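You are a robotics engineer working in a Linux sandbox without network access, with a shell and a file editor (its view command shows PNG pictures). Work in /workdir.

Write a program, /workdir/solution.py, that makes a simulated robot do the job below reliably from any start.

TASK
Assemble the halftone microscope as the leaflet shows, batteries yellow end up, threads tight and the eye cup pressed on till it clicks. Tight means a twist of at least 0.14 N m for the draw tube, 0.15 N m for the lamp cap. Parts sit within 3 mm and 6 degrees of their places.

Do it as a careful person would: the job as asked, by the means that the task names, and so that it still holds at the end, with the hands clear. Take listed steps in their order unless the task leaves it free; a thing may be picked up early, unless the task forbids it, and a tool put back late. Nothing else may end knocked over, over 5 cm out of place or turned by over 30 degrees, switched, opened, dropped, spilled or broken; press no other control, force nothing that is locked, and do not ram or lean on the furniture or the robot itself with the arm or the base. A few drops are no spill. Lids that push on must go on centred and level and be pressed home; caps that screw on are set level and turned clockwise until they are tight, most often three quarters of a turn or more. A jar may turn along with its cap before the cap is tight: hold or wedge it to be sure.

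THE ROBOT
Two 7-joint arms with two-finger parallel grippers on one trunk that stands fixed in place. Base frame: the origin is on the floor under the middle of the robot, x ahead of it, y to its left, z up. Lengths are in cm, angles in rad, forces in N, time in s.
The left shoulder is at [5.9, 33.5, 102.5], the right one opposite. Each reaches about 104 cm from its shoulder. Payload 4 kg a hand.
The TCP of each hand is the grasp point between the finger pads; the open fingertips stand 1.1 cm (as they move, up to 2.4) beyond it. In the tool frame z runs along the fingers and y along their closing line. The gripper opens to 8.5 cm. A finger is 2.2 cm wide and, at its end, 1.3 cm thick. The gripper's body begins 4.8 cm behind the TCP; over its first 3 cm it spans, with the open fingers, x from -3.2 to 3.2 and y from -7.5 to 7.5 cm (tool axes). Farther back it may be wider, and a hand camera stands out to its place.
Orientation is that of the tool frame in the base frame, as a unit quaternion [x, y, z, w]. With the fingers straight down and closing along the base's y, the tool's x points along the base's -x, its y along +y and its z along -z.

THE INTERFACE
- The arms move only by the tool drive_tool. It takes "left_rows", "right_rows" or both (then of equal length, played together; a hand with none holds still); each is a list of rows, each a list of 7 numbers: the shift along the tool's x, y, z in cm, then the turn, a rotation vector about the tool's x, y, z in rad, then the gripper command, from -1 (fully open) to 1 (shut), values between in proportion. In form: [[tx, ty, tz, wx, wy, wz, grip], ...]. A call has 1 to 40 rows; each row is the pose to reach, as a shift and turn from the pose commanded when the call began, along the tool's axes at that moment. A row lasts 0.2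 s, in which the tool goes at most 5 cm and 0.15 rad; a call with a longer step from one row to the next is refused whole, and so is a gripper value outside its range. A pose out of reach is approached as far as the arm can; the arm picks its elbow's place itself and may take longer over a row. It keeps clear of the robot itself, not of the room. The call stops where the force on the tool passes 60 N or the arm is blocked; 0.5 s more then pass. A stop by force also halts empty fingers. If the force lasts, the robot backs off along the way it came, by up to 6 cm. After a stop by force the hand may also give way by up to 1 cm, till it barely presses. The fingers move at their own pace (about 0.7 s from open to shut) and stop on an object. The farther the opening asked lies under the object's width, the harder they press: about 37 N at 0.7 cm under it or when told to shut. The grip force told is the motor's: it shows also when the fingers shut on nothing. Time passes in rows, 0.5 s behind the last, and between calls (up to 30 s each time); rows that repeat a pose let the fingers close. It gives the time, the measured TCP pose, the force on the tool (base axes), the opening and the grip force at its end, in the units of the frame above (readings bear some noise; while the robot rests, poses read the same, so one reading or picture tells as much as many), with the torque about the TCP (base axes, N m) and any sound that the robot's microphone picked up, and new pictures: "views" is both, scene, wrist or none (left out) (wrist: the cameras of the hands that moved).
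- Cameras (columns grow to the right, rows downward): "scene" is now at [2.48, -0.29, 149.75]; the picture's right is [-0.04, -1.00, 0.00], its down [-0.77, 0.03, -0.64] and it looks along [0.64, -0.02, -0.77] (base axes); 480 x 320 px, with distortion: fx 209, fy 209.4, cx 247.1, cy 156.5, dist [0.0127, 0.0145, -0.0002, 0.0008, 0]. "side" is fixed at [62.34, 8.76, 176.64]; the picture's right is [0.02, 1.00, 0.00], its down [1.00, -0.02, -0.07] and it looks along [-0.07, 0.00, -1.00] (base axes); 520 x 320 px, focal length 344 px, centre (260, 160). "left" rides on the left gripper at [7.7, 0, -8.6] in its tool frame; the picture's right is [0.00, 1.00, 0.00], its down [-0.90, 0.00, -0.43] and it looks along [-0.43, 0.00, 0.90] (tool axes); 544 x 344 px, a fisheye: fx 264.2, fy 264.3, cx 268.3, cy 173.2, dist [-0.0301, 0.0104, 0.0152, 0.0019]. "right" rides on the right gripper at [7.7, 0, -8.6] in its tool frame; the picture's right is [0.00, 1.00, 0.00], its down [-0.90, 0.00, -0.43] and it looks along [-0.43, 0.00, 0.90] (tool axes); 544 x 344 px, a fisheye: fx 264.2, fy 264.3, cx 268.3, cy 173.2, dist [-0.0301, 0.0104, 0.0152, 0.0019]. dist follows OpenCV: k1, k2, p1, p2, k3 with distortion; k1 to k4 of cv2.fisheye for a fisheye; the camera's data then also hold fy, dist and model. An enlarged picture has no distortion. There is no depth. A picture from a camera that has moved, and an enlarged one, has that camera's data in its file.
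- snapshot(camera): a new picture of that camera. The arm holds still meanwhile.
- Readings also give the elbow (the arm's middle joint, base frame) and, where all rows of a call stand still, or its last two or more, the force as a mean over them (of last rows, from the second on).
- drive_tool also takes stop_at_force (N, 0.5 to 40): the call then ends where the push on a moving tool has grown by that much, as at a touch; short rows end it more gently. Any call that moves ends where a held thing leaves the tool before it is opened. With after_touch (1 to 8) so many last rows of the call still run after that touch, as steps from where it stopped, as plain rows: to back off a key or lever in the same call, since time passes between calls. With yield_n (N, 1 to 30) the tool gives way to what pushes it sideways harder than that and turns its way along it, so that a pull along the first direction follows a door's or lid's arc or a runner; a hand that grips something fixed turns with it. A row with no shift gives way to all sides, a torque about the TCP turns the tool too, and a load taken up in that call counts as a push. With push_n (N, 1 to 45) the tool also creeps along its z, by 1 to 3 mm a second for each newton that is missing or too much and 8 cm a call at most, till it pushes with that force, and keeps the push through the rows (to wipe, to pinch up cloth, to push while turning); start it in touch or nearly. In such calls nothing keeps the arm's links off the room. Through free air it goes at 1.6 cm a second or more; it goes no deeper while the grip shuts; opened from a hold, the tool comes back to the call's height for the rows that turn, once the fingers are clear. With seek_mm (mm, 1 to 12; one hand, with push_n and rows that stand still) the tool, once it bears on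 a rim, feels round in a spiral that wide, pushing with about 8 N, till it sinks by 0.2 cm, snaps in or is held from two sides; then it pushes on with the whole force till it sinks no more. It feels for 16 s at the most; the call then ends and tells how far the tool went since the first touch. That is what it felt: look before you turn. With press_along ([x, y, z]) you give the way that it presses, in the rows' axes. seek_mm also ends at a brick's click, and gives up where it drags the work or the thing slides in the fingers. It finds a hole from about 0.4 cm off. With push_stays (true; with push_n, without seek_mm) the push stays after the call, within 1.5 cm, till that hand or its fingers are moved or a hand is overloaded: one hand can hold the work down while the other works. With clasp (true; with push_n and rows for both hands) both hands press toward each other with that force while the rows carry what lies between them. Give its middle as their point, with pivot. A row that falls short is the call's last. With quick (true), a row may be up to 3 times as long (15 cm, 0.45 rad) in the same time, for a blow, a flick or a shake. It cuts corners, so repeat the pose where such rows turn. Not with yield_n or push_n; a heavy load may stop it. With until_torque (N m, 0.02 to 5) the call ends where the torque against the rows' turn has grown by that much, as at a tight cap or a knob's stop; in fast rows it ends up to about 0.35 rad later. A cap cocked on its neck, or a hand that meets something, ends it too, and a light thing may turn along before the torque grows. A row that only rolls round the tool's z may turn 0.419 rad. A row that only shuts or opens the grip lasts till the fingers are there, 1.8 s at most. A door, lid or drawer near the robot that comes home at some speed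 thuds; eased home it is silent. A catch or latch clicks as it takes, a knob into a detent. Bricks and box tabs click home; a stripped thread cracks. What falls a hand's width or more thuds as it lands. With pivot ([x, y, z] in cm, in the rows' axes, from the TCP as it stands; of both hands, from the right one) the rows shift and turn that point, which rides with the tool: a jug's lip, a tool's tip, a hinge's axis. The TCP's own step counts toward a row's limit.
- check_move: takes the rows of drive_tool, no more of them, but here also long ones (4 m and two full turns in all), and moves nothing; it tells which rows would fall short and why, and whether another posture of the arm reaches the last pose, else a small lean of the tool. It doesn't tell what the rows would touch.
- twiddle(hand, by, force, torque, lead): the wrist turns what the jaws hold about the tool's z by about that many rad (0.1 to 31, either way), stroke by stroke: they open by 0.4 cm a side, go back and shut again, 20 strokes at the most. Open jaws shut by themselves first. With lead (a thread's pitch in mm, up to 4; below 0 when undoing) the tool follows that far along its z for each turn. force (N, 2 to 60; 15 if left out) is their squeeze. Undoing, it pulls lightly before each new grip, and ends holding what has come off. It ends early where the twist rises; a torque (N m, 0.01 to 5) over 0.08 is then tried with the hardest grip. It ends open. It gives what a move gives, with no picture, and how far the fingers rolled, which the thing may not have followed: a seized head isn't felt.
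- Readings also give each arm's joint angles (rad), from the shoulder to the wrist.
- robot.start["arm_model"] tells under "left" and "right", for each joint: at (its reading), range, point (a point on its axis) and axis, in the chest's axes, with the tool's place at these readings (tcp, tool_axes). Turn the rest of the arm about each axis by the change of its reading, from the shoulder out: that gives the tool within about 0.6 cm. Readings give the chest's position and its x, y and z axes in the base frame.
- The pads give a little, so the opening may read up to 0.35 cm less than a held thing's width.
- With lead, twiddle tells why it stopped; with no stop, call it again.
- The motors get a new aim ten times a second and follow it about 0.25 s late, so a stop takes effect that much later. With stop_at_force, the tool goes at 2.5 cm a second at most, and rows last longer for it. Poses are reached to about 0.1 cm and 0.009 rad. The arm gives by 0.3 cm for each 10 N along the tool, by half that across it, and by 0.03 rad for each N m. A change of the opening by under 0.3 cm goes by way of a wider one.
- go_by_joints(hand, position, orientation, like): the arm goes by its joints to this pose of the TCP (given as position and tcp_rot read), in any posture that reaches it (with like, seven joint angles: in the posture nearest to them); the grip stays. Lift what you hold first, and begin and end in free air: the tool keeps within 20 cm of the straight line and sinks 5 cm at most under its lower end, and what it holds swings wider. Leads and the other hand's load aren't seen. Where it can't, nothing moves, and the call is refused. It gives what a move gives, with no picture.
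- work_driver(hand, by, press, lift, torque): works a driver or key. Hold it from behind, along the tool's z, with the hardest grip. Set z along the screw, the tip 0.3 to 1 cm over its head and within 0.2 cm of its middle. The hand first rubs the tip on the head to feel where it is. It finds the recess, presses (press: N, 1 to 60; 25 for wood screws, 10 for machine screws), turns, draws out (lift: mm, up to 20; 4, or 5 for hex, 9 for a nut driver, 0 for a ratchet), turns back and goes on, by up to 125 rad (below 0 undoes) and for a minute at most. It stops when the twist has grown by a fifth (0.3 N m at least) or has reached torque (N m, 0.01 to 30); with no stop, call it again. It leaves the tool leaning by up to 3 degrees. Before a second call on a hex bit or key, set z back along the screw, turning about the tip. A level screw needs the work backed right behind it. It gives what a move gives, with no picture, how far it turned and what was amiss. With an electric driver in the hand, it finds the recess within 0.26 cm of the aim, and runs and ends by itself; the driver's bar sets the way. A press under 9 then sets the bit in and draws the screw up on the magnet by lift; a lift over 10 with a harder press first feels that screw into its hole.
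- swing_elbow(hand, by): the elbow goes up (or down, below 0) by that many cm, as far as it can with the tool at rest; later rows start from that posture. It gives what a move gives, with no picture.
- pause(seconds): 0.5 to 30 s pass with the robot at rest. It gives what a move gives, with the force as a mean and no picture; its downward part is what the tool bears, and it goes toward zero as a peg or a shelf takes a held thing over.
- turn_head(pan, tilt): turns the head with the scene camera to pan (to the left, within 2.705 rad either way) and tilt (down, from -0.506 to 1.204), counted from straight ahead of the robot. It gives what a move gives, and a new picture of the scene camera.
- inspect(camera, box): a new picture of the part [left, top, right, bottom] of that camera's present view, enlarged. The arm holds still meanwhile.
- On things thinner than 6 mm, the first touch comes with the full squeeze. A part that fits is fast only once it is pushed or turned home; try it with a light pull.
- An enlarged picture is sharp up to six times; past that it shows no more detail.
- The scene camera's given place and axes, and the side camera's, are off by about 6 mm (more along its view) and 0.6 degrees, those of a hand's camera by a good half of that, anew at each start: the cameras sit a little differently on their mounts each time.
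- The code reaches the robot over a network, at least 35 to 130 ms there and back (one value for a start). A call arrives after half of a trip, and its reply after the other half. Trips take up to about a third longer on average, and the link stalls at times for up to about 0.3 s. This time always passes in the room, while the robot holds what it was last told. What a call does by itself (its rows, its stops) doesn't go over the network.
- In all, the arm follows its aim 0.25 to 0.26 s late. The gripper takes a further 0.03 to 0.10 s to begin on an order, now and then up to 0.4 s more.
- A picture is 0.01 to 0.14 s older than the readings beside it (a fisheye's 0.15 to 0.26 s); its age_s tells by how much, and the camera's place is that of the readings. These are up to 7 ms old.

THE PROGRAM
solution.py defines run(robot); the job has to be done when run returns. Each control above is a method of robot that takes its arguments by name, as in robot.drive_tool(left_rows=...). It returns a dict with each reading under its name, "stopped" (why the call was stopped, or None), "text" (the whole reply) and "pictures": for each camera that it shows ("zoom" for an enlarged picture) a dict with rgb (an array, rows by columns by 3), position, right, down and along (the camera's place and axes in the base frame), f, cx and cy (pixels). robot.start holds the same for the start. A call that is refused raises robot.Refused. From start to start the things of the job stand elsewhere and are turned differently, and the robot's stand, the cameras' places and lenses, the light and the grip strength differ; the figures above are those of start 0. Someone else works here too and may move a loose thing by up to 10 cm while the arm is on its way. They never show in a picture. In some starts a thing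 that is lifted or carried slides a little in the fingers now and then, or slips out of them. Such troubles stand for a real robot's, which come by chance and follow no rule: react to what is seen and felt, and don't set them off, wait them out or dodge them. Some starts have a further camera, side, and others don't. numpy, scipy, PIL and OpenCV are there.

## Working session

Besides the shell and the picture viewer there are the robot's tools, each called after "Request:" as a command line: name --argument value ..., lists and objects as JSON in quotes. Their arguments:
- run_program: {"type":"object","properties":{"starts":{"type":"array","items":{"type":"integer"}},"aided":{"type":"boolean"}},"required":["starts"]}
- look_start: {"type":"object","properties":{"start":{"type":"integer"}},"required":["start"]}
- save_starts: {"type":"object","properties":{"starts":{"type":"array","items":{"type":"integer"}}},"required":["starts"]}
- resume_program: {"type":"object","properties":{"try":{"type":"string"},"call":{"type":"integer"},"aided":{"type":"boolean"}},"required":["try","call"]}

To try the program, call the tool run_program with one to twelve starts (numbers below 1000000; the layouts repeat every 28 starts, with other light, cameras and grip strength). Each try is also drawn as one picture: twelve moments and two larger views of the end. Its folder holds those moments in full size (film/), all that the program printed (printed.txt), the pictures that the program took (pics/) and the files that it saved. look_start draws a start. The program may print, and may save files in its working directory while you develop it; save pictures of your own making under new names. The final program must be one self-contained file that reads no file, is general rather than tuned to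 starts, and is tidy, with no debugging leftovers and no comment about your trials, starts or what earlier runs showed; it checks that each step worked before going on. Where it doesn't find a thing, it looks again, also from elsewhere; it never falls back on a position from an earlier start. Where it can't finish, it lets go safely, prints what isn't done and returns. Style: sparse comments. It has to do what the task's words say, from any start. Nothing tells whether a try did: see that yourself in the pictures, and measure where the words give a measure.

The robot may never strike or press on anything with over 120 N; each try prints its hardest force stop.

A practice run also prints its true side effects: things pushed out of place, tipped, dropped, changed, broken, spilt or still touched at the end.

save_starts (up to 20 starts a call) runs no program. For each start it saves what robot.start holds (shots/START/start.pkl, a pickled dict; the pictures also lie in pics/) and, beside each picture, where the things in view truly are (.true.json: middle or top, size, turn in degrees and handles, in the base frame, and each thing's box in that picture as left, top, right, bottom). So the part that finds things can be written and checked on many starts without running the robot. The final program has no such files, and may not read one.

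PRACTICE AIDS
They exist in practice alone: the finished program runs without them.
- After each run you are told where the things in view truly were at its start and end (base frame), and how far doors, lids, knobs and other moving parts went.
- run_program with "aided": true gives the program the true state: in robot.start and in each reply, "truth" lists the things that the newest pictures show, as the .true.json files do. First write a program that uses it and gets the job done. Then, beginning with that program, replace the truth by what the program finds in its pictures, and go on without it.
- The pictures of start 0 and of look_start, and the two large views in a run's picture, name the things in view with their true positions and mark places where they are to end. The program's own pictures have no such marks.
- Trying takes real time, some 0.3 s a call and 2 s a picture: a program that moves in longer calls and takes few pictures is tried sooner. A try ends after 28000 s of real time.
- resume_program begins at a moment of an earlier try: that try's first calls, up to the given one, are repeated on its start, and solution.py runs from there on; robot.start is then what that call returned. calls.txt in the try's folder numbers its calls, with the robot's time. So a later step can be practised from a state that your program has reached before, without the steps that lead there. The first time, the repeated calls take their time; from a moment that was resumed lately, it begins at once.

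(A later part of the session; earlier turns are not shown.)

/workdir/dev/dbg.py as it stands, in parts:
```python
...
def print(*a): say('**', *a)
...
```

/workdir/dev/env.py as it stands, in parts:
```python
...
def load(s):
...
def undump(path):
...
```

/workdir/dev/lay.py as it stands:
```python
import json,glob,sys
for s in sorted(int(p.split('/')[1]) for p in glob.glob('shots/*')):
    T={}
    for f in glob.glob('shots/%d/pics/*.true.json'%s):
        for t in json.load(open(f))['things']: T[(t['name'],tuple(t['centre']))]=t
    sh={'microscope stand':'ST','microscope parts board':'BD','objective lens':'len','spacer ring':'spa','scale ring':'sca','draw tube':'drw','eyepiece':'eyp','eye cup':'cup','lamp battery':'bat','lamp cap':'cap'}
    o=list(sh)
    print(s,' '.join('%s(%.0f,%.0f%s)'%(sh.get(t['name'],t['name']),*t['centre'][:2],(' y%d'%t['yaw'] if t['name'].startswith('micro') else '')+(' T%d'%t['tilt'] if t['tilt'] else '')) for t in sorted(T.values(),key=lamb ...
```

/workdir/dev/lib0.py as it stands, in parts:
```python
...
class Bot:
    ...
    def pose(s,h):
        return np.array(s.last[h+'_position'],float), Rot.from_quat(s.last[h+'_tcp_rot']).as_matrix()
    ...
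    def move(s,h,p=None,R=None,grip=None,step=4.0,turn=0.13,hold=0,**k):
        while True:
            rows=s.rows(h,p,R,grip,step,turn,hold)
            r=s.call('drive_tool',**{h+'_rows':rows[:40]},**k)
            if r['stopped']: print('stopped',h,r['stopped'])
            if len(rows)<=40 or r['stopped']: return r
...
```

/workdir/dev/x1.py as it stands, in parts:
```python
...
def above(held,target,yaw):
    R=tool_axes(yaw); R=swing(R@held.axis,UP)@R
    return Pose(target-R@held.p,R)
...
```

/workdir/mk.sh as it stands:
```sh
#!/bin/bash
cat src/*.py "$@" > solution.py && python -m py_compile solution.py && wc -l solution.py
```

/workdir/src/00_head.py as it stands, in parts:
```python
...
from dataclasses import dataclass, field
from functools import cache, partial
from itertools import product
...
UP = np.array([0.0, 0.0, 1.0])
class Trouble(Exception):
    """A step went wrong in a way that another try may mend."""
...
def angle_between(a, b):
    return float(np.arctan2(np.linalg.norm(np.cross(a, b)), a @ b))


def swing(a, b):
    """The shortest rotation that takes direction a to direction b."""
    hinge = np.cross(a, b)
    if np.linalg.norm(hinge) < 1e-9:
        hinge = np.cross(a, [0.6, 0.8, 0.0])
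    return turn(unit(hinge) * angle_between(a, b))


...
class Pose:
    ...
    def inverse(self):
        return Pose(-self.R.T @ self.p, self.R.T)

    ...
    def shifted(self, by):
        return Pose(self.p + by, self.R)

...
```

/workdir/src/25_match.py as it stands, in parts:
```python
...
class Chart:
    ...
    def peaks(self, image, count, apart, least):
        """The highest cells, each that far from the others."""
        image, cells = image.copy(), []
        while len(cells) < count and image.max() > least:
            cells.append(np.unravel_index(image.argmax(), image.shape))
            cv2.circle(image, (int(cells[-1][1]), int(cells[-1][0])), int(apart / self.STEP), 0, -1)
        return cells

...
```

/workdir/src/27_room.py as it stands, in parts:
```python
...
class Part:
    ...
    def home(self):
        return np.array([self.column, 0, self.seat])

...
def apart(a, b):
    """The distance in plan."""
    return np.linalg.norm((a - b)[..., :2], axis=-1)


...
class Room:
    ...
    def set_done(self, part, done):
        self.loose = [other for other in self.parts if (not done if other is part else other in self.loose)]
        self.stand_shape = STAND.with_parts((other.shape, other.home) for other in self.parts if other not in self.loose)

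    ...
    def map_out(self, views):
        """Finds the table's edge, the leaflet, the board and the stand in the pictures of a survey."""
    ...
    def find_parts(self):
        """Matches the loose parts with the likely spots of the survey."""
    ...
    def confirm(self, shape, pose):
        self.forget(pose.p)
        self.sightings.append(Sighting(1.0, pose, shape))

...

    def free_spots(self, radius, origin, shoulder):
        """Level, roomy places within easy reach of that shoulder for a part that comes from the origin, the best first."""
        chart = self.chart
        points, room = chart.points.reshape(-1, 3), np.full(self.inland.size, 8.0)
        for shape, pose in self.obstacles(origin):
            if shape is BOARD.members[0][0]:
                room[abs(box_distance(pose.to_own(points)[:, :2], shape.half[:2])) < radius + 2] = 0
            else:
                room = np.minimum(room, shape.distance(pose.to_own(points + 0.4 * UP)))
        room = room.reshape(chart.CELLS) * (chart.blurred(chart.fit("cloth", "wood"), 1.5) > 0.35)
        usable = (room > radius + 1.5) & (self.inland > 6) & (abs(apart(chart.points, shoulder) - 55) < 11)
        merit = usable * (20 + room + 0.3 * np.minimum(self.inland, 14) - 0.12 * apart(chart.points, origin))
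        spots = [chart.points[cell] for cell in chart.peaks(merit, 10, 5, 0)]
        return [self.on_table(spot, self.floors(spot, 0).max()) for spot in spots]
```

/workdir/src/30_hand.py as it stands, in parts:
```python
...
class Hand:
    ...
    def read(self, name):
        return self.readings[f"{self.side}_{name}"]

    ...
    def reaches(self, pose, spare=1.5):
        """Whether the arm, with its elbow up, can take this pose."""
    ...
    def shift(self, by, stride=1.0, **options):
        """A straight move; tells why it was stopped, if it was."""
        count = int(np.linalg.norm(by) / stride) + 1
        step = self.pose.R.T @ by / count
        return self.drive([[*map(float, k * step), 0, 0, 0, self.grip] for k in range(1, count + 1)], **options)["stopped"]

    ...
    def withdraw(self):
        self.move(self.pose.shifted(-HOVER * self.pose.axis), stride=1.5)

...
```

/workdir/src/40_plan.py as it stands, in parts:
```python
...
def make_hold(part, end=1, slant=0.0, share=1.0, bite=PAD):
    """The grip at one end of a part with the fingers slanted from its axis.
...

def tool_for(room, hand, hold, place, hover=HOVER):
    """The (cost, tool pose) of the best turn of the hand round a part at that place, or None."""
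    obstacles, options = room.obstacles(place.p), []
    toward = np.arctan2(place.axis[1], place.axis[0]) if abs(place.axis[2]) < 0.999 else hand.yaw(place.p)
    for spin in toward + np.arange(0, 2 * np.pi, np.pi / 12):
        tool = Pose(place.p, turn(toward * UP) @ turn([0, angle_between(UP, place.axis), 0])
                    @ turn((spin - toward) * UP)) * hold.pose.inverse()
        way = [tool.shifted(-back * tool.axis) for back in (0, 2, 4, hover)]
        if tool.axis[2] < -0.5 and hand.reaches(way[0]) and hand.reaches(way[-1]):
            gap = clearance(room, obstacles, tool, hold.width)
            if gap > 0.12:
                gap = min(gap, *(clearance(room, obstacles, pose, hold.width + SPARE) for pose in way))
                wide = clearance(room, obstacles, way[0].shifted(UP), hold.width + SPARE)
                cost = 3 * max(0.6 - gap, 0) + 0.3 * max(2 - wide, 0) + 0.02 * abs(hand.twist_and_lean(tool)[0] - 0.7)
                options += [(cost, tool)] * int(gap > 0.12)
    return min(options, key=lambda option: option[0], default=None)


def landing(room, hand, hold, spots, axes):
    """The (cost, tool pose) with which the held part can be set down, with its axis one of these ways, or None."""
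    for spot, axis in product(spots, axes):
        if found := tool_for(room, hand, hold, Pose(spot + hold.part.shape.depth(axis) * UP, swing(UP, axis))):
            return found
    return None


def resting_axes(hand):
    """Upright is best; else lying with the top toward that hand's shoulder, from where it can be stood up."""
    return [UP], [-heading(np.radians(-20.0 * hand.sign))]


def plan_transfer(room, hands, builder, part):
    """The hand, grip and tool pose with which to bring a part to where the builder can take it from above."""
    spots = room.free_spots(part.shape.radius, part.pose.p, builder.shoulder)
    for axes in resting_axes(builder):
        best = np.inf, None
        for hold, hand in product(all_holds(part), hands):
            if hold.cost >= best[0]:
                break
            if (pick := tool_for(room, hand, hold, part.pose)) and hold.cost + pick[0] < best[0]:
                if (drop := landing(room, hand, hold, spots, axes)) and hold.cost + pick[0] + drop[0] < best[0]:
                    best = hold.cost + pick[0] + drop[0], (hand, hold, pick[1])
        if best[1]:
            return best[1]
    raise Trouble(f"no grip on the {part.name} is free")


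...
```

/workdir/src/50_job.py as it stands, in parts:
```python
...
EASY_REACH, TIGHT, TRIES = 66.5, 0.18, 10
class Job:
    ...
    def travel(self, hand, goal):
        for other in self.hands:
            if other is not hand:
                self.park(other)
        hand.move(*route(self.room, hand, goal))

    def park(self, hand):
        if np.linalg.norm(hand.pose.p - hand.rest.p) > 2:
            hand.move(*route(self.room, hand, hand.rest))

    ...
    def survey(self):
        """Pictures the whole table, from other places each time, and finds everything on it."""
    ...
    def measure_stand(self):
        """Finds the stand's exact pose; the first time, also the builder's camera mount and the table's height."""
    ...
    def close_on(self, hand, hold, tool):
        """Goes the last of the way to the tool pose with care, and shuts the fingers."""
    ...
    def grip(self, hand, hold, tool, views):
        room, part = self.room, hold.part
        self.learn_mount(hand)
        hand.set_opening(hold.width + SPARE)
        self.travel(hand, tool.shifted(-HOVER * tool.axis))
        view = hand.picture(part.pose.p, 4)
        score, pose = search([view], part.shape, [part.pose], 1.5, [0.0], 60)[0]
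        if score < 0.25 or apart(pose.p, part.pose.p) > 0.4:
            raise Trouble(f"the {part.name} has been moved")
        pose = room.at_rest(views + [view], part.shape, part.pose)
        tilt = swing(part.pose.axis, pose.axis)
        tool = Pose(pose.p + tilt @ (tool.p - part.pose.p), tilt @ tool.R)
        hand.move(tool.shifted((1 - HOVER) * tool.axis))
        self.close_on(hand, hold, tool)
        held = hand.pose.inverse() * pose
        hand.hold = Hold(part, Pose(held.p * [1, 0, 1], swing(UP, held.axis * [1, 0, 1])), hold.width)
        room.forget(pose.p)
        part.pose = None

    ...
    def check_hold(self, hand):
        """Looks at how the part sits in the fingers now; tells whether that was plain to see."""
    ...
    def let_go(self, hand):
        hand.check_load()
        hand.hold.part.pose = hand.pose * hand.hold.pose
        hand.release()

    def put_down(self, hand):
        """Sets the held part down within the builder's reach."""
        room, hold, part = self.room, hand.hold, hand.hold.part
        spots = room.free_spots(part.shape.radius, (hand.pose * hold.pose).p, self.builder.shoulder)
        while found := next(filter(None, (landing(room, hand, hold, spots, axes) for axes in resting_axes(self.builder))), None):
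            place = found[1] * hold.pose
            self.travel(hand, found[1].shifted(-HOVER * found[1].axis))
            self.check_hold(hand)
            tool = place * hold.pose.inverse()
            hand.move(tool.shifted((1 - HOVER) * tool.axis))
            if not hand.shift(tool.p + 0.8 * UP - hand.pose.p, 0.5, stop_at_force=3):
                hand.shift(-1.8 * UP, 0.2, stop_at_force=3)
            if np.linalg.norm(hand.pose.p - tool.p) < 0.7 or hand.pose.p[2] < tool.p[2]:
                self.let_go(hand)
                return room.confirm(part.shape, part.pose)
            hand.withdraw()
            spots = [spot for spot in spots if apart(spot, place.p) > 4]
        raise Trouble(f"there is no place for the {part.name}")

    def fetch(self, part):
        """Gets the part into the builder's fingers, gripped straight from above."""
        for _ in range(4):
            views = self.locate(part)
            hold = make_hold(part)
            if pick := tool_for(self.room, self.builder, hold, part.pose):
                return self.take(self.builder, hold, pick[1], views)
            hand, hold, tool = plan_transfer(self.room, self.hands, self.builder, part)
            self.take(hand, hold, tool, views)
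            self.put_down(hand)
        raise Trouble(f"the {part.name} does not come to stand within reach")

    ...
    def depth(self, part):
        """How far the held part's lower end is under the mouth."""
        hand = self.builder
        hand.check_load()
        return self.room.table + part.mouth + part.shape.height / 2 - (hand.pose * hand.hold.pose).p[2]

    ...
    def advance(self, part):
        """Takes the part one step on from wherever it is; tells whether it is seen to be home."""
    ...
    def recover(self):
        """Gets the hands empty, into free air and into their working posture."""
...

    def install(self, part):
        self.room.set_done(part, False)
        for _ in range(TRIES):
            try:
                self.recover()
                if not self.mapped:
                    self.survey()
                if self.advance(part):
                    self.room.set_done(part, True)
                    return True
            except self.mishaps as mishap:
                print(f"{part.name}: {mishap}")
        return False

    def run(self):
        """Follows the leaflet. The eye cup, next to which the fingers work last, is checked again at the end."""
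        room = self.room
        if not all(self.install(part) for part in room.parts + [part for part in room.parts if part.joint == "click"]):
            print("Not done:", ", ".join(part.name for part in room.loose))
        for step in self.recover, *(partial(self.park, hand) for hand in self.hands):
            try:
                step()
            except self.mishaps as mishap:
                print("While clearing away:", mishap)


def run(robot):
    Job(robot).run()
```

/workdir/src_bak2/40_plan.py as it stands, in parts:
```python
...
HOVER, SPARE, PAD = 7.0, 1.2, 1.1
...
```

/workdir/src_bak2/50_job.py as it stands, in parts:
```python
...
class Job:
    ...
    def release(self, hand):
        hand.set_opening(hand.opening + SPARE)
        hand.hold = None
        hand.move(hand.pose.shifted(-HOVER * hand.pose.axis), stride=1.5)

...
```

```bash
cd /workdir; python dev/lay.py | cut -c1-220; cat runs/024_start3/log.txt | cut -c1-170 | head -70
```

```text
0 ST(68,-23 y-13) BD(63,15 y-89) len(52,13 T35) spa(53,30 T32) sca(61,6) drw(76,7 T16) eyp(64,11) cup(55,-9) bat(77,30) bat(66,33) cap(63,-4)
1 ST(58,-15 y92) BD(62,18 y-92) len(73,10 T38) spa(53,14) sca(78,23) drw(55,6) eyp(80,17) cup(66,37) bat(63,20) bat(70,-9) cap(77,6)
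2 ST(58,-14 y79) BD(57,15 y-93) len(68,-9) spa(61,-4) sca(48,30) drw(70,8 T16) eyp(55,21) cup(68,-19) bat(74,25) bat(52,2) cap(59,-26) leaflet(92,10)
3 ST(69,-24 y-81) BD(69,14 y-90) len(71,13) spa(68,-13) sca(59,-3) drw(58,34) eyp(82,12) cup(65,-2 T18) bat(64,28) bat(69,24) cap(72,39)
4 ST(60,-42 y50) BD(59,-1 y-90) len(49,-18) spa(58,-23) sca(55,7) drw(77,-31) eyp(63,-18) cup(48,4 T23) bat(72,-6) bat(71,-25) cap(47,-13 T22)
5 ST(62,-42 y158) len(57,23) spa(66,-28) sca(77,-24) drw(77,9) eyp(78,-4) cup(69,15 T24) bat(53,15) bat(62,-14) cap(56,-25)
6 ST(63,-28 y-112) BD(59,9 y-90) len(50,25) spa(70,-11) sca(56,-4) drw(59,26) eyp(74,10) cup(63,-14) bat(52,-14) bat(72,20) cap(50,17)
7 ST(65,-13 y69) BD(57,13 y-87) len(69,36) spa(74,0) sca(55,31) drw(75,26) eyp(56,14) cup(69,18 T17) bat(51,-1) bat(52,20) cap(48,-16)
8 ST(62,-30 y-174) BD(58,6 y-82) len(52,-6) spa(50,-26) sca(67,-12) drw(55,20) eyp(59,-13 T90) cup(61,-19) bat(48,-18) bat(63,-6) cap(48,19)
9 ST(64,-39 y40) len(79,12) spa(64,-26) sca(53,-9 T38) drw(56,-25) eyp(55,22) cup(57,2) bat(60,10) bat(74,-14) cap(54,17)
10 ST(68,-22 y58) BD(60,12 y-87) len(66,-8) spa(54,-8) sca(57,5) drw(80,1) eyp(72,16) cup(70,28 T18) bat(55,-14) bat(77,-5) cap(56,-1)
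11 ST(59,-9 y177) BD(59,16 y-87) len(56,23) spa(58,-22) sca(48,36) drw(47,4 T16) eyp(74,25) cup(75,18) bat(73,6) bat(69,-11) cap(54,7)
12 ST(61,-37 y-9) BD(64,4 y-89) len(57,14) spa(54,21) sca(61,-11) drw(79,18) eyp(76,6) cup(63,-26) bat(61,-16) bat(64,18) cap(71,-27)
13 ST(61,-28 y104) BD(63,8 y-91) len(58,3) spa(63,-16) sca(63,-6) drw(73,-24) eyp(52,28 T90) cup(78,0) bat(65,24) bat(63,4) cap(76,22)
14 ST(67,-29 y13) BD(59,9 y-90) len(75,-5) spa(55,-23) sca(57,20) drw(65,-14) eyp(74,10 T90) cup(51,31) bat(66,-7) bat(60,28) cap(49,-24)
15 ST(74,-26 y-121) BD(69,9 y-90) len(59,22) spa(62,-14) sca(78,-8) drw(82,12) eyp(66,20) cup(60,-3) bat(75,26) bat(63,5) cap(60,10)
16 ST(63,-35 y-93) BD(59,-1 y-90) len(56,16) spa(54,-40) sca(48,-24) drw(69,15 T16) eyp(61,-15) cup(70,-18 T16) bat(56,-18) bat(59,-7) cap(51,-14)
17 ST(58,-30 y103) BD(70,5 y-92) len(68,-25) spa(73,-13) sca(63,-6) drw(60,1) eyp(66,20) cup(67,2) bat(69,13) bat(73,-30) cap(62,11)
18 ST(64,-26 y4) BD(64,4 y-90) len(58,11) spa(76,-20) sca(77,3) drw(74,27) eyp(52,4) cup(63,-13) bat(52,-2) bat(67,22 T90) cap(78,-4)
19 ST(67,-28 y152) BD(69,16 y-93) len(62,27) spa(68,12) sca(75,-11) drw(70,20) eyp(57,9) cup(62,-14) bat(60,0) bat(66,2) cap(85,30)
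28 ST(68,-23 y-13) BD(63,15 y-89) len(52,13 T35) spa(53,30 T32) sca(61,6) drw(76,7 T16) eyp(64,11) cup(55,-9) bat(77,30) bat(66,33) cap(63,-4)
29 ST(58,-15 y92) BD(62,18 y-92) len(73,10 T38) spa(53,14) sca(78,23) drw(55,6) eyp(80,17) cup(66,37) bat(63,20) bat(70,-9) cap(77,6)
30 ST(58,-14 y79) BD(57,15 y-93) len(68,-9) spa(61,-4) sca(48,30) drw(70,8 T16) eyp(55,21) cup(68,-19) bat(74,25) bat(52,2) cap(59,-26)
56 ST(68,-23 y-13) BD(63,15 y-89) len(52,13 T35) spa(53,30 T32) sca(61,6) drw(76,7 T16) eyp(64,11) cup(55,-9) bat(77,30) bat(66,33) cap(63,-4)
57 ST(58,-15 y92) BD(62,18 y-92) len(73,10 T38) spa(53,14) sca(78,23) drw(55,6) eyp(80,17) cup(66,37) bat(63,20) bat(70,-9) cap(77,6)
  54 map 16 stand [ 69.61 -24.29  74.  ] board [68.68 14.05 74.  ] leaflet [102.95  11.12  84.19]
  94 stand [ 69.26 -24.25  73.97] no truth [-0.1  -0.05 -0.42]
  94 parts objec(71,13 0.64) space(68,-13 0.83) scale(59,-3 0.87) draw (58,34 0.53) eyepi(83,11 0.29) eye c(65,-2 0.82) first(69,24 0.43) secon(64,28 0.39) lamp (71,39 0.
 154 mount left [-0.    0.07  0.24] [-4.03  0.82 -5.55]
 171 objective lens at [71.21 12.62 75.57] no truth
 189   took left slant 0.00 off [ 0.    0.   -0.03] w 2.41/2.40 37.8 [0.237, 1.168, -0.197, 0.75]
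 194    ! left drive_tool ['stopped in row 9 (left hand): the held thing left the tool; the commanded pose is now the measured one'] 
 194    move left at [67.24  4.87 84.67] goal [ 59.27 -12.23  84.04] turn [ 0.   -0.    2.07] [0.314, 1.096, -0.386, 0.728, 0.351, 1.361, 0.428] [41.81, 21.83, 121.99]
 194 ** objective lens: the left hand was stopped: stopped in row 9 (left hand): the held thing left the tool; the commanded pose is now the measured one
 245 map 16 stand [ 69.28 -24.23  73.97] board [69.05 14.01 73.97] leaflet [103.2   11.37  84.16]
 275 stand [ 69.27 -24.25  73.97] no truth [-0.1  -0.05 -0.42]
 275 parts objec(70,8 0.64) space(68,-13 0.83) scale(59,-3 0.87) draw (59,34 0.60) eyepi(83,12 0.30) eye c(65,-2 0.80) first(69,24 0.47) secon(64,28 0.42) lamp (72,39 0.5
 317 objective lens at [69.53  8.15 75.57] no truth
 334   took left slant 0.00 off [-0.03 -0.    0.01] w 2.40/2.40 38.2 [0.168, 1.246, -0.719, 0.744]
 341   hold objective lens [0.   0.   0.02] tip 0.00 met 0.79 no truth
 365 objective lens at [ 59.05 -12.15  74.67] no truth
 376   took right slant 0.00 off [ 0.05 -0.    0.09] w 2.40/2.40 37.8 [0.077, 0.993, -0.574, 1.354]
 383   hold objective lens [-0.    0.    0.01] tip 0.00 met 0.76 no truth
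 392    touch [ 0.02 -0.01 -0.77] F [0.3, -0.4, 0.5]
 396    pressed 1 [ 0.03  0.01 -0.78] F [-2.4, -0.6, 7.5]
 406   seat objective lens True 0.65 [ 0.02 -0.01  0.07] tilt 0.01 home no truth
 418 spacer ring at [ 68.11 -13.07  74.67] no truth
 428   took right slant 0.00 off [-0.07 -0.    0.06] w 2.38/2.40 38.4 [0.127, 1.138, -0.497, 0.942]
 436   hold spacer ring [-0.    0.    0.01] tip 0.00 met 0.72 no truth
 443    touch [-0.    0.01 -0.74] F [0.1, 0.1, 0.8]
 448    pressed 1 [ 0.02 -0.01 -0.75] F [-2.6, -0.6, 8.2]
 458   seat spacer ring True 0.59 [ 0.01 -0.01 -0.06] tilt 0.00 home no truth
 470 scale ring at [58.72 -3.31 74.67] no truth
 482   took right slant 0.00 off [-0.09  0.    0.04] w 2.42/2.40 38.5 [0.353, 1.009, -0.333, 1.192]
 490   hold scale ring [-0.    0.   -0.02] tip 0.00 met 0.79 no truth
 497    touch [ 0.    0.04 -0.71] F [-0.5, -0.3, -0.1]
 501    pressed 1 [ 0.01  0.02 -0.71] F [-2.2, -0.3, 6.4]
 512   seat scale ring True 0.74 [-0.03 -0.    0.01] tilt 0.01 home no truth
 527 draw tube at [58.54 33.74 76.37] no truth
 541   took left slant 0.00 off [-0.09  0.    0.01] w 3.08/3.04 37.7 [-0.335, 0.887, -0.565, 1.531]
 549   hold draw tube [-0.    0.   -0.01] tip 0.00 met 0.59 no truth
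 576 draw tube at [ 60.1  -11.21  76.37] no truth
 588   took right slant 0.00 off [-0.05 -0.    0.13] w 3.10/3.04 37.8 [0.105, 0.983, -0.567, 1.29]
 596   hold draw tube [-0.    0.   -0.02] tip 0.00 met 0.66 no truth
 608    touch [-0.02  0.02 -0.3 ] F [1.0, 0.6, 0.9]
 737    twists 0.52 z 85.86 21 19 24 23 60
 748   seat draw tube True 0.63 [-0.04  0.02  0.07] tilt 0.01 home no truth
 764 eyepiece at [81.82 11.79 75.97] no truth
 779   took left slant 0.30 off [-0.01  0.    0.01] w 2.87/2.88 37.6 [0.258, 1.211, -0.168, 0.66]
 787   hold eyepiece [ 0.  0. -0.] tip 0.00 met 0.77 no truth
 812 eyepiece at [ 67.51 -10.79  75.97] no truth
 824   took right slant 0.00 off [-0.04  0.    0.1 ] w 2.89/2.88 37.6 [0.199, 1.103, -0.387, 0.927]
 831   hold eyepiece [0.   0.   0.03] tip 0.00 met 0.76 no truth
 839    touch [-0.01 -0.03 -1.98] F [0.4, 0.6, 0.6]
 844    pressed 1 [ 0.06 -0.02 -2.  ] F [-0.3, -0.8, 6.2]
 854   seat eyepiece True 0.75 [ 0.   -0.   -0.03] tilt 0.00 home no truth
 866 eye cup at [64.79 -2.41 75.5 ] no truth
 878   took right slant 0.00 off [ 0.02  0.   -0.15] w 3.84/3.92 37.5 [0.157, 1.066, -0.384, 1.126]
 889   hold eye cup [-0.   -0.    0.03] tip 0.00 met 0.68 no truth
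 903    ! right drive_tool ['heard: snap'] 
 903    touch [ 0.03  0.02 -0.83] F [-0.2, -0.1, 0.5]
 907    pressed 1 [ 0.06  0.05 -0.84] F [-3.7, -1.6, 12.1]
 918   seat eye cup True 0.72 [ 0.01  0.   -0.02] tilt 0.00 home no truth
 934 first battery at [68.63 24.21 77.37] no truth
 947   took left slant 0.00 off [ 0.02 -0.   -0.03] w 1.39/1.44 37.9 [-0.133, 1.093, -0.691, 1.021]
 954   hold first battery [ 0.   -0.    0.11] tip 0.00 met 0.69 no truth
 978 first battery at [63.71 -3.85 76.47] no truth
 990   took right slant 0.00 off [0.02 0.   0.04] w 1.37/1.44 37.8 [0.307, 1.073, -0.408, 0.958]
 999   hold first battery [0.   0.   0.05] tip 0.00 met 0.72 no truth
1010    touch [-0.03 -0.05 -3.55] F [-0.6, -1.3, -0.1]
1014    pressed 1 [ 0.01 -0.05 -3.55] F [-2.0, -1.3, 6.1]
1024   seat first battery True 0.32 None None home no truth
1042 second battery at [63.82 28.33 77.37] no truth
1054   took left slant 0.00 off [ 0.03  0.   -0.04] w 1.38/1.44 37.4 [-0.243, 0.986, -0.67, 1.279]
1060   hold second battery [-0.    0.    0.02] tip 0.00 met 0.78 no truth
```

```bash
cd /workdir; rm -rf src_bak3; cp -r src src_bak3; python - <<'EOF'
import re
def sub(path, old, new):
    s=open(path).read(); assert s.count(old)==1,(path,old,s.count(old)); open(path,'w').write(s.replace(old,new))
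R='src/27_room.py'; P='src/40_plan.py'; J='src/50_job.py'
sub(R,'''    def free_spots(self, radius, origin, shoulder):
        """Level, roomy places within easy reach of that shoulder for a part that comes from the origin, the best first."""''',
'''    def free_spots(self, radius, origin, giver, taker):
        """Level, roomy places for a part that comes from the origin, by those two shoulders' arms; the best first."""''')
sub(R,'''(abs(apart(chart.points, shoulder) - 55) < 11)
        merit = usable * (20 + room + 0.3 * np.minimum(self.inland, 14) - 0.12 * apart(chart.points, origin))
        spots = [chart.points[cell] for cell in chart.peaks(merit, 10, 5, 0)]''',
'''(abs(apart(chart.points, taker) - 55) < 11)
        effort = 0.12 * apart(chart.points, origin) + 0.6 * np.maximum(apart(chart.points, giver) - 68, 0)
        merit = usable * (100 + room + 0.3 * np.minimum(self.inland, 14) - effort)
        spots = [chart.points[cell] for cell in chart.peaks(merit, 10, 4, 0)]''')
sub(P,'def tool_for(room, hand, hold, place, hover=HOVER):','def tool_for(room, hand, hold, place, hover=HOVER, spare=1.5):')
sub(P,'hand.reaches(way[0]) and hand.reaches(way[-1]):','hand.reaches(way[0], spare) and hand.reaches(way[-1], spare):')
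sub(P,'''def landing(room, hand, hold, spots, axes):''','''def handover_spots(room, part, origin, giver, taker):
    """Free spots at which the taker could grip the part from above."""
    return [spot for spot in room.free_spots(part.shape.radius, origin, giver.shoulder, taker.shoulder)
            if tool_for(room, taker, make_hold(part), Pose(spot + part.shape.height / 2 * UP))]


def landing(room, hand, hold, spots, axes, spare=1.5):''')
sub(P,'''        if found := tool_for(room, hand, hold, Pose(spot + hold.part.shape.depth(axis) * UP, swing(UP, axis))):
            return found''','''        place = Pose(spot + hold.part.shape.depth(axis) * UP, swing(UP, axis))
        if found := tool_for(room, hand, hold, place, spare=spare):
            return found''')
sub(P,'''    spots = room.free_spots(part.shape.radius, part.pose.p, builder.shoulder)
''','''    spots = {hand: handover_spots(room, part, part.pose.p, hand, builder) for hand in hands}
''')
sub(P,'''(drop := landing(room, hand, hold, spots, axes)) and''','''(drop := landing(room, hand, hold, spots[hand], axes, 2.2)) and''')
s=open(J).read()
a=s.index('    def put_down(self, hand):'); b=s.index('    def fetch(self, part):')
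s=s[:a]+'''    def put_down(self, hand):
        """Sets the held part down within the builder's reach, or else anywhere."""
        room, hold = self.room, hand.hold
        for taker in self.builder, hand:
            spots = handover_spots(room, hold.part, (hand.pose * hold.pose).p, hand, taker)
            for axes, spot in product(resting_axes(taker), spots):
                if (found := landing(room, hand, hold, [spot], axes)) and self.lands(hand, found[1]):
                    self.let_go(hand)
                    return room.confirm(hold.part.shape, hold.part.pose)
        raise Trouble(f"there is no place for the {hold.part.name}")

    def lands(self, hand, tool):
        """Lowers the held part till it bears; tells whether that was on the floor meant for it."""
        place = tool * hand.hold.pose
        self.travel(hand, tool.shifted(-HOVER * tool.axis))
        self.check_hold(hand)
        tool = place * hand.hold.pose.inverse()
        hand.move(tool.shifted((1 - HOVER) * tool.axis))
        if not hand.shift(tool.p + 0.8 * UP - hand.pose.p, 0.5, stop_at_force=3):
            hand.shift(-1.8 * UP, 0.2, stop_at_force=3)
        if np.linalg.norm(hand.pose.p - tool.p) < 0.7 or hand.pose.p[2] < tool.p[2]:
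            return True
        hand.withdraw()
        return False

'''+s[b:]
open(J,'w').write(s)
sub(J,'''        self.travel(hand, tool.shifted(-HOVER * tool.axis))
        self.close_on(hand, hold, tool)
        start = hand.pose.p''','''        self.travel(hand, tool.shifted(-HOVER * tool.axis))
        self.mapped = False
        self.close_on(hand, hold, tool)
        start = hand.pose.p''')
sub(J,'''        hand.release()
        self.measure_stand()
''','''        hand.release()
        self.measure_stand()
        self.mapped = True
''')
s=open(J).read()
a=s.index('    def install(self, part):'); b=s.index('def run(robot):')
s=s[:a]+'''    def install(self, part):
        """Tells whether the part got home. When things keep going wrong, the table is surveyed anew."""
        self.room.set_done(part, False)
        setbacks = 0
        for _ in range(TRIES):
            try:
                self.recover()
                if not self.mapped:
                    self.survey()
                if self.advance(part):
                    self.room.set_done(part, True)
                    return True
            except self.mishaps as mishap:
                print(f"{part.name}: {mishap}")
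                setbacks += 1
                self.mapped &= setbacks % 2 == 1
        return False

    def clear_away(self):
        for _ in range(3):
            try:
                self.recover()
                for hand in self.hands:
                    self.park(hand)
                return
            except self.mishaps as mishap:
                print(f"clearing away: {mishap}")

    def run(self):
        """Follows the leaflet. The eye cup, next to which the fingers work last, is checked again at the end."""
        room = self.room
        if not all(self.install(part) for part in room.parts + [part for part in room.parts if part.joint == "click"]):
            print("Not done:", ", ".join(part.name for part in room.loose))
        self.clear_away()


'''+s[b:]
open(J,'w').write(s)
sub('src/00_head.py','from functools import cache, partial','from functools import cache')
EOF
cat > dev/b1.py <<'EOF'
exec(open('/workdir/dev/env.py').read())
class R:
    start=pickle.load(open('/workdir/shots/0/start.pkl','rb'))
import multiprocessing as mp
def room_of(path):
    E=undump(path)
    sv=[e for e in E if e['tag']=='survey'][0]
    for k,l in sv['L'].items():
        later=[e for e in E if e['tag']!='survey' and k in e['L']]
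        if later: l.mount=later[-1]['L'][k].mount; l.play=0.1
    r=Room(); r.map_out(sv['views']); r.find_parts()
    seats=[e for e in E if e['tag']=='seat']
    if seats: r.stand=Pose(*seats[-1]['stand'])
    return r
def one(path):
    r=room_of(path); out=[path]
    H=[Hand(R,k,dict(R.start)) for k in ('left','right')]; b=H[1]
    for p in list(r.loose):
        if not p.pose: out.append('  %s none'%p.name); continue
        t0=time.time(); hold=make_hold(p); pick=tool_for(r,b,hold,p.pose)
        if not pick:
            try:
                h,hold,tool=plan_transfer(r,H,b,p); sp=handover_spots(r,p,p.pose.p,h,b); d=landing(r,h,hold,sp,[UP])
                at=d and (d[1]*hold.pose).p
                txt='%s slant %.2f cost %.2f n %d -> %s'%(h.side,angle_between(hold.pose.axis,-UP),hold.cost,len(sp),d and (at.round(1),round(d[0],2),'giver %.0f taker %.0f inland %.0f'%(apart(at,h.shoulder),apart(at,b.shoulder),r.chart.at(r.inland,at))))
            except Trouble as e: txt='*** '+str(e)
            out.append('  %s %s T%.0f %s %.1fs'%(p.name[:8],p.pose.p[:2].round(),np.degrees(angle_between(p.pose.axis,UP)),txt,time.time()-t0))
        r.set_done(p,True)
    return '\n'.join(out)
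if __name__=='__main__':
    with mp.Pool(2) as p:
        for o in p.imap(one,sys.argv[1:]): print(o,flush=True)
EOF
OMP_NUM_THREADS=1 python dev/b1.py runs/024_start{43,3,9,14}/views.pkl
```

```text
runs/024_start43/views.pkl
  objectiv [59. 22.] T0 left slant 0.00 cost 0.60 n 10 -> (array([61.8,  1.5, 75.6]), np.float64(0.21), 'giver 64 taker 66 inland 10') 20.1s
  spacer r [ 62. -14.] T180 *** no grip on the spacer ring is free 70.1s
  scale ri [78. -8.] T34 left slant 0.00 cost 0.84 n 10 -> (array([ 58.8, -13. ,  74.7]), np.float64(0.06), 'giver 70 taker 57 inland 6') 20.1s
  draw tub [82. 12.] T17 left slant 0.15 cost 0.30 n 10 -> (array([ 67.2, -10.2,  76.4]), np.float64(0.0), 'giver 75 taker 66 inland 15') 13.8s
  eyepiece [66. 20.] T0 left slant 0.00 cost 0.18 n 10 -> (array([ 58.8, -13. ,  76. ]), np.float64(0.02), 'giver 70 taker 57 inland 6') 16.7s
  second b [75. 26.] T0 left slant 0.00 cost 0.00 n 10 -> (array([63.8, -2. , 77.4]), np.float64(0.0), 'giver 68 taker 66 inland 12') 15.3s
runs/024_start3/views.pkl
  objectiv [71. 13.] T0 left slant 0.00 cost 0.69 n 9 -> (array([ 59. , -12.2,  74.7]), np.float64(0.06), 'giver 70 taker 57 inland 6') 17.5s
  draw tub [59. 34.] T17 left slant 0.00 cost 0.00 n 10 -> (array([ 58.8, -10.2,  76.4]), np.float64(0.0), 'giver 69 taker 58 inland 6') 13.9s
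  eyepiece [82. 12.] T0 left slant 0.30 cost 0.60 n 10 -> (array([ 58.8, -10.2,  76. ]), np.float64(0.0), 'giver 69 taker 58 inland 6') 12.0s
  first ba [69. 24.] T0 left slant 0.00 cost 0.00 n 10 -> (array([61.5,  1.8, 77.4]), np.float64(0.0), 'giver 64 taker 66 inland 9') 13.0s
  second b [64. 28.] T0 left slant 0.00 cost 0.00 n 10 -> (array([61.5,  1.8, 77.4]), np.float64(0.0), 'giver 64 taker 66 inland 9') 13.9s
  lamp cap [71. 39.] T0 left slant 0.00 cost 0.00 n 9 -> (array([62.2, -4.5, 75. ]), np.float64(0.03), 'giver 68 taker 63 inland 10') 12.4s
runs/024_start9/views.pkl
  spacer r [ 64. -26.] T180 *** no grip on the spacer ring is free 50.2s
  eyepiece [55. 22.] T0 left slant 0.00 cost 0.00 n 10 -> (array([60. , -7.5, 76.9]), np.float64(0.0), 'giver 68 taker 60 inland 13') 14.5s
  second b [ 74. -14.] T0 right slant 0.00 cost 0.09 n 10 -> (array([ 69.8, -17.5,  76.5]), np.float64(0.01), 'giver 66 taker 66 inland 22') 15.8s
Still running in the background as job /tmp/bash_jobs.1000/bcab64a7e02d (pid 1463).
```

```bash
sleep 60; cat /tmp/bash_jobs.1000/bcab64a7e02d/stdout | tail -12; uptime; nproc; top -bn1 | head -12
```

```text
  first ba [69. 24.] T0 left slant 0.00 cost 0.00 n 10 -> (array([61.5,  1.8, 77.4]), np.float64(0.0), 'giver 64 taker 66 inland 9') 13.0s
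  second b [64. 28.] T0 left slant 0.00 cost 0.00 n 10 -> (array([61.5,  1.8, 77.4]), np.float64(0.0), 'giver 64 taker 66 inland 9') 13.9s
  lamp cap [71. 39.] T0 left slant 0.00 cost 0.00 n 9 -> (array([62.2, -4.5, 75. ]), np.float64(0.03), 'giver 68 taker 63 inland 10') 12.4s
runs/024_start9/views.pkl
  spacer r [ 64. -26.] T180 *** no grip on the spacer ring is free 50.2s
  eyepiece [55. 22.] T0 left slant 0.00 cost 0.00 n 10 -> (array([60. , -7.5, 76.9]), np.float64(0.0), 'giver 68 taker 60 inland 13') 14.5s
  second b [ 74. -14.] T0 right slant 0.00 cost 0.09 n 10 -> (array([ 69.8, -17.5,  76.5]), np.float64(0.01), 'giver 66 taker 66 inland 22') 15.8s
runs/024_start14/views.pkl
  scale ri [57. 21.] T180 *** no grip on the scale ring is free 77.5s
  eyepiece [74. 10.] T90 left slant 2.14 cost 2.16 n 10 -> None 33.1s
  eye cup [51. 31.] T0 left slant 0.00 cost 0.00 n 10 -> (array([55. , 10.5, 75.9]), np.float64(0.0), 'giver 54 taker 66 inland 13') 13.9s
  second b [60. 28.] T180 left slant 2.14 cost 2.50 n 10 -> None 271.7s
 16:55:19 up 18 min,  0 users,  load average: 1.06, 1.10, 0.75
2
top - 16:55:19 up 18 min,  0 users,  load average: 1.06, 1.10, 0.75
Tasks: 72 total, 1 running, 70 sleep, 0 d-sleep, 0 stopped, 1 zombie
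%Cpu(s):  0.0 us,  0.0 sy,  0.0 ni, 97.6 id,  2.4 wa,  0.0 hi,  0.0 si,  0.0 st 
MiB Mem :   3987.3 total,   3633.9 free,    353.0 used,    220.6 buff/cache     
MiB Swap:      0.0 total,      0.0 free,      0.0 used.   3634.3 avail Mem 

  PID USER      PR  NI    VIRT    RES    SHR S  %CPU  %MEM     TIME+ COMMAND
    1 root      10 -10   64996  12624   9876 S   0.0   0.3   0:09.36 process_a+
    2 root      20   0       0      0      0 S   0.0   0.0   0:00.00 kthreadd
    3 root      20   0       0      0      0 S   0.0   0.0   0:00.00 pool_work+
    4 root       0 -20       0      0      0 I   0.0   0.0   0:00.00 kworker/R+
    5 root       0 -20       0      0      0 I   0.0   0.0   0:00.00 kworker/R+
```

```bash
cd /workdir; grep -A12 "eyepiece at" runs/024_start14/log.txt | cut -c1-160 | head -30; grep -E "battery at" runs/024_start14/log.txt
```

```text
 790 eyepiece at [74.22  9.98 75.32] no truth
 823   took left slant 1.84 off [ 0.08  0.   -0.02] w 2.29/2.28 38.9 [0.281, 1.035, -0.225, 1.136]
 834   hold eyepiece [ 0.05  0.   -0.16] tip 0.00 met 0.57 no truth
 860 eyepiece at [55.08  9.98 76.28] no truth
 880   took right slant 0.60 off [-0.04  0.   -0.03] w 2.86/2.88 38.9 [1.52, 1.147, 0.799, 2.011]
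 890   hold eyepiece [ 0.01 -0.    0.01] tip 0.00 met 0.60 no truth
 908 eyepiece at [54.99  7.93 76.9 ] no truth
 921   took right slant 0.00 off [-0.   -0.    0.05] w 2.85/2.88 38.7 [0.574, 1.038, -0.286, 1.011]
 930   hold eyepiece [-0.    0.    0.02] tip 0.00 met 0.77 no truth
 944    touch [ 0.02  0.01 -1.95] F [-1.3, -1.0, -0.1]
 948    pressed 1 [ 0.07 -0.01 -1.96] F [-1.1, 1.0, 6.3]
 960   seat eyepiece True 0.73 [ 0.03 -0.02 -0.08] tilt 0.00 home no truth
 974 eye cup at [51.27 30.69 75.  ] no truth
 987   took left slant 0.00 off [-0.    0.    0.02] w 3.86/3.92 38.4 [-0.482, 0.929, -0.862, 1.806]
 993   hold eye cup [ 0.    0.   -0.03] tip 0.00 met 0.61 no truth
1019 eye cup at [55.08 10.39 75.9 ] no truth
1032   took right slant 0.00 off [-0.03 -0.   -0.01] w 3.85/3.92 38.4 [0.613, 1.105, -0.298, 0.916]
1041   hold eye cup [-0.    0.   -0.01] tip 0.00 met 0.70 no truth
1049    ! right drive_tool ['heard: snap'] 
1078 first battery at [66.31 -7.   76.5 ] no truth
1140 second battery at [59.89 27.49 76.5 ] no truth
1184 second battery at [55.03 10.16 77.4 ] no truth
```

```bash
cd /workdir; ./mk.sh dev/dbg.py
```

```text
1790 solution.py
```

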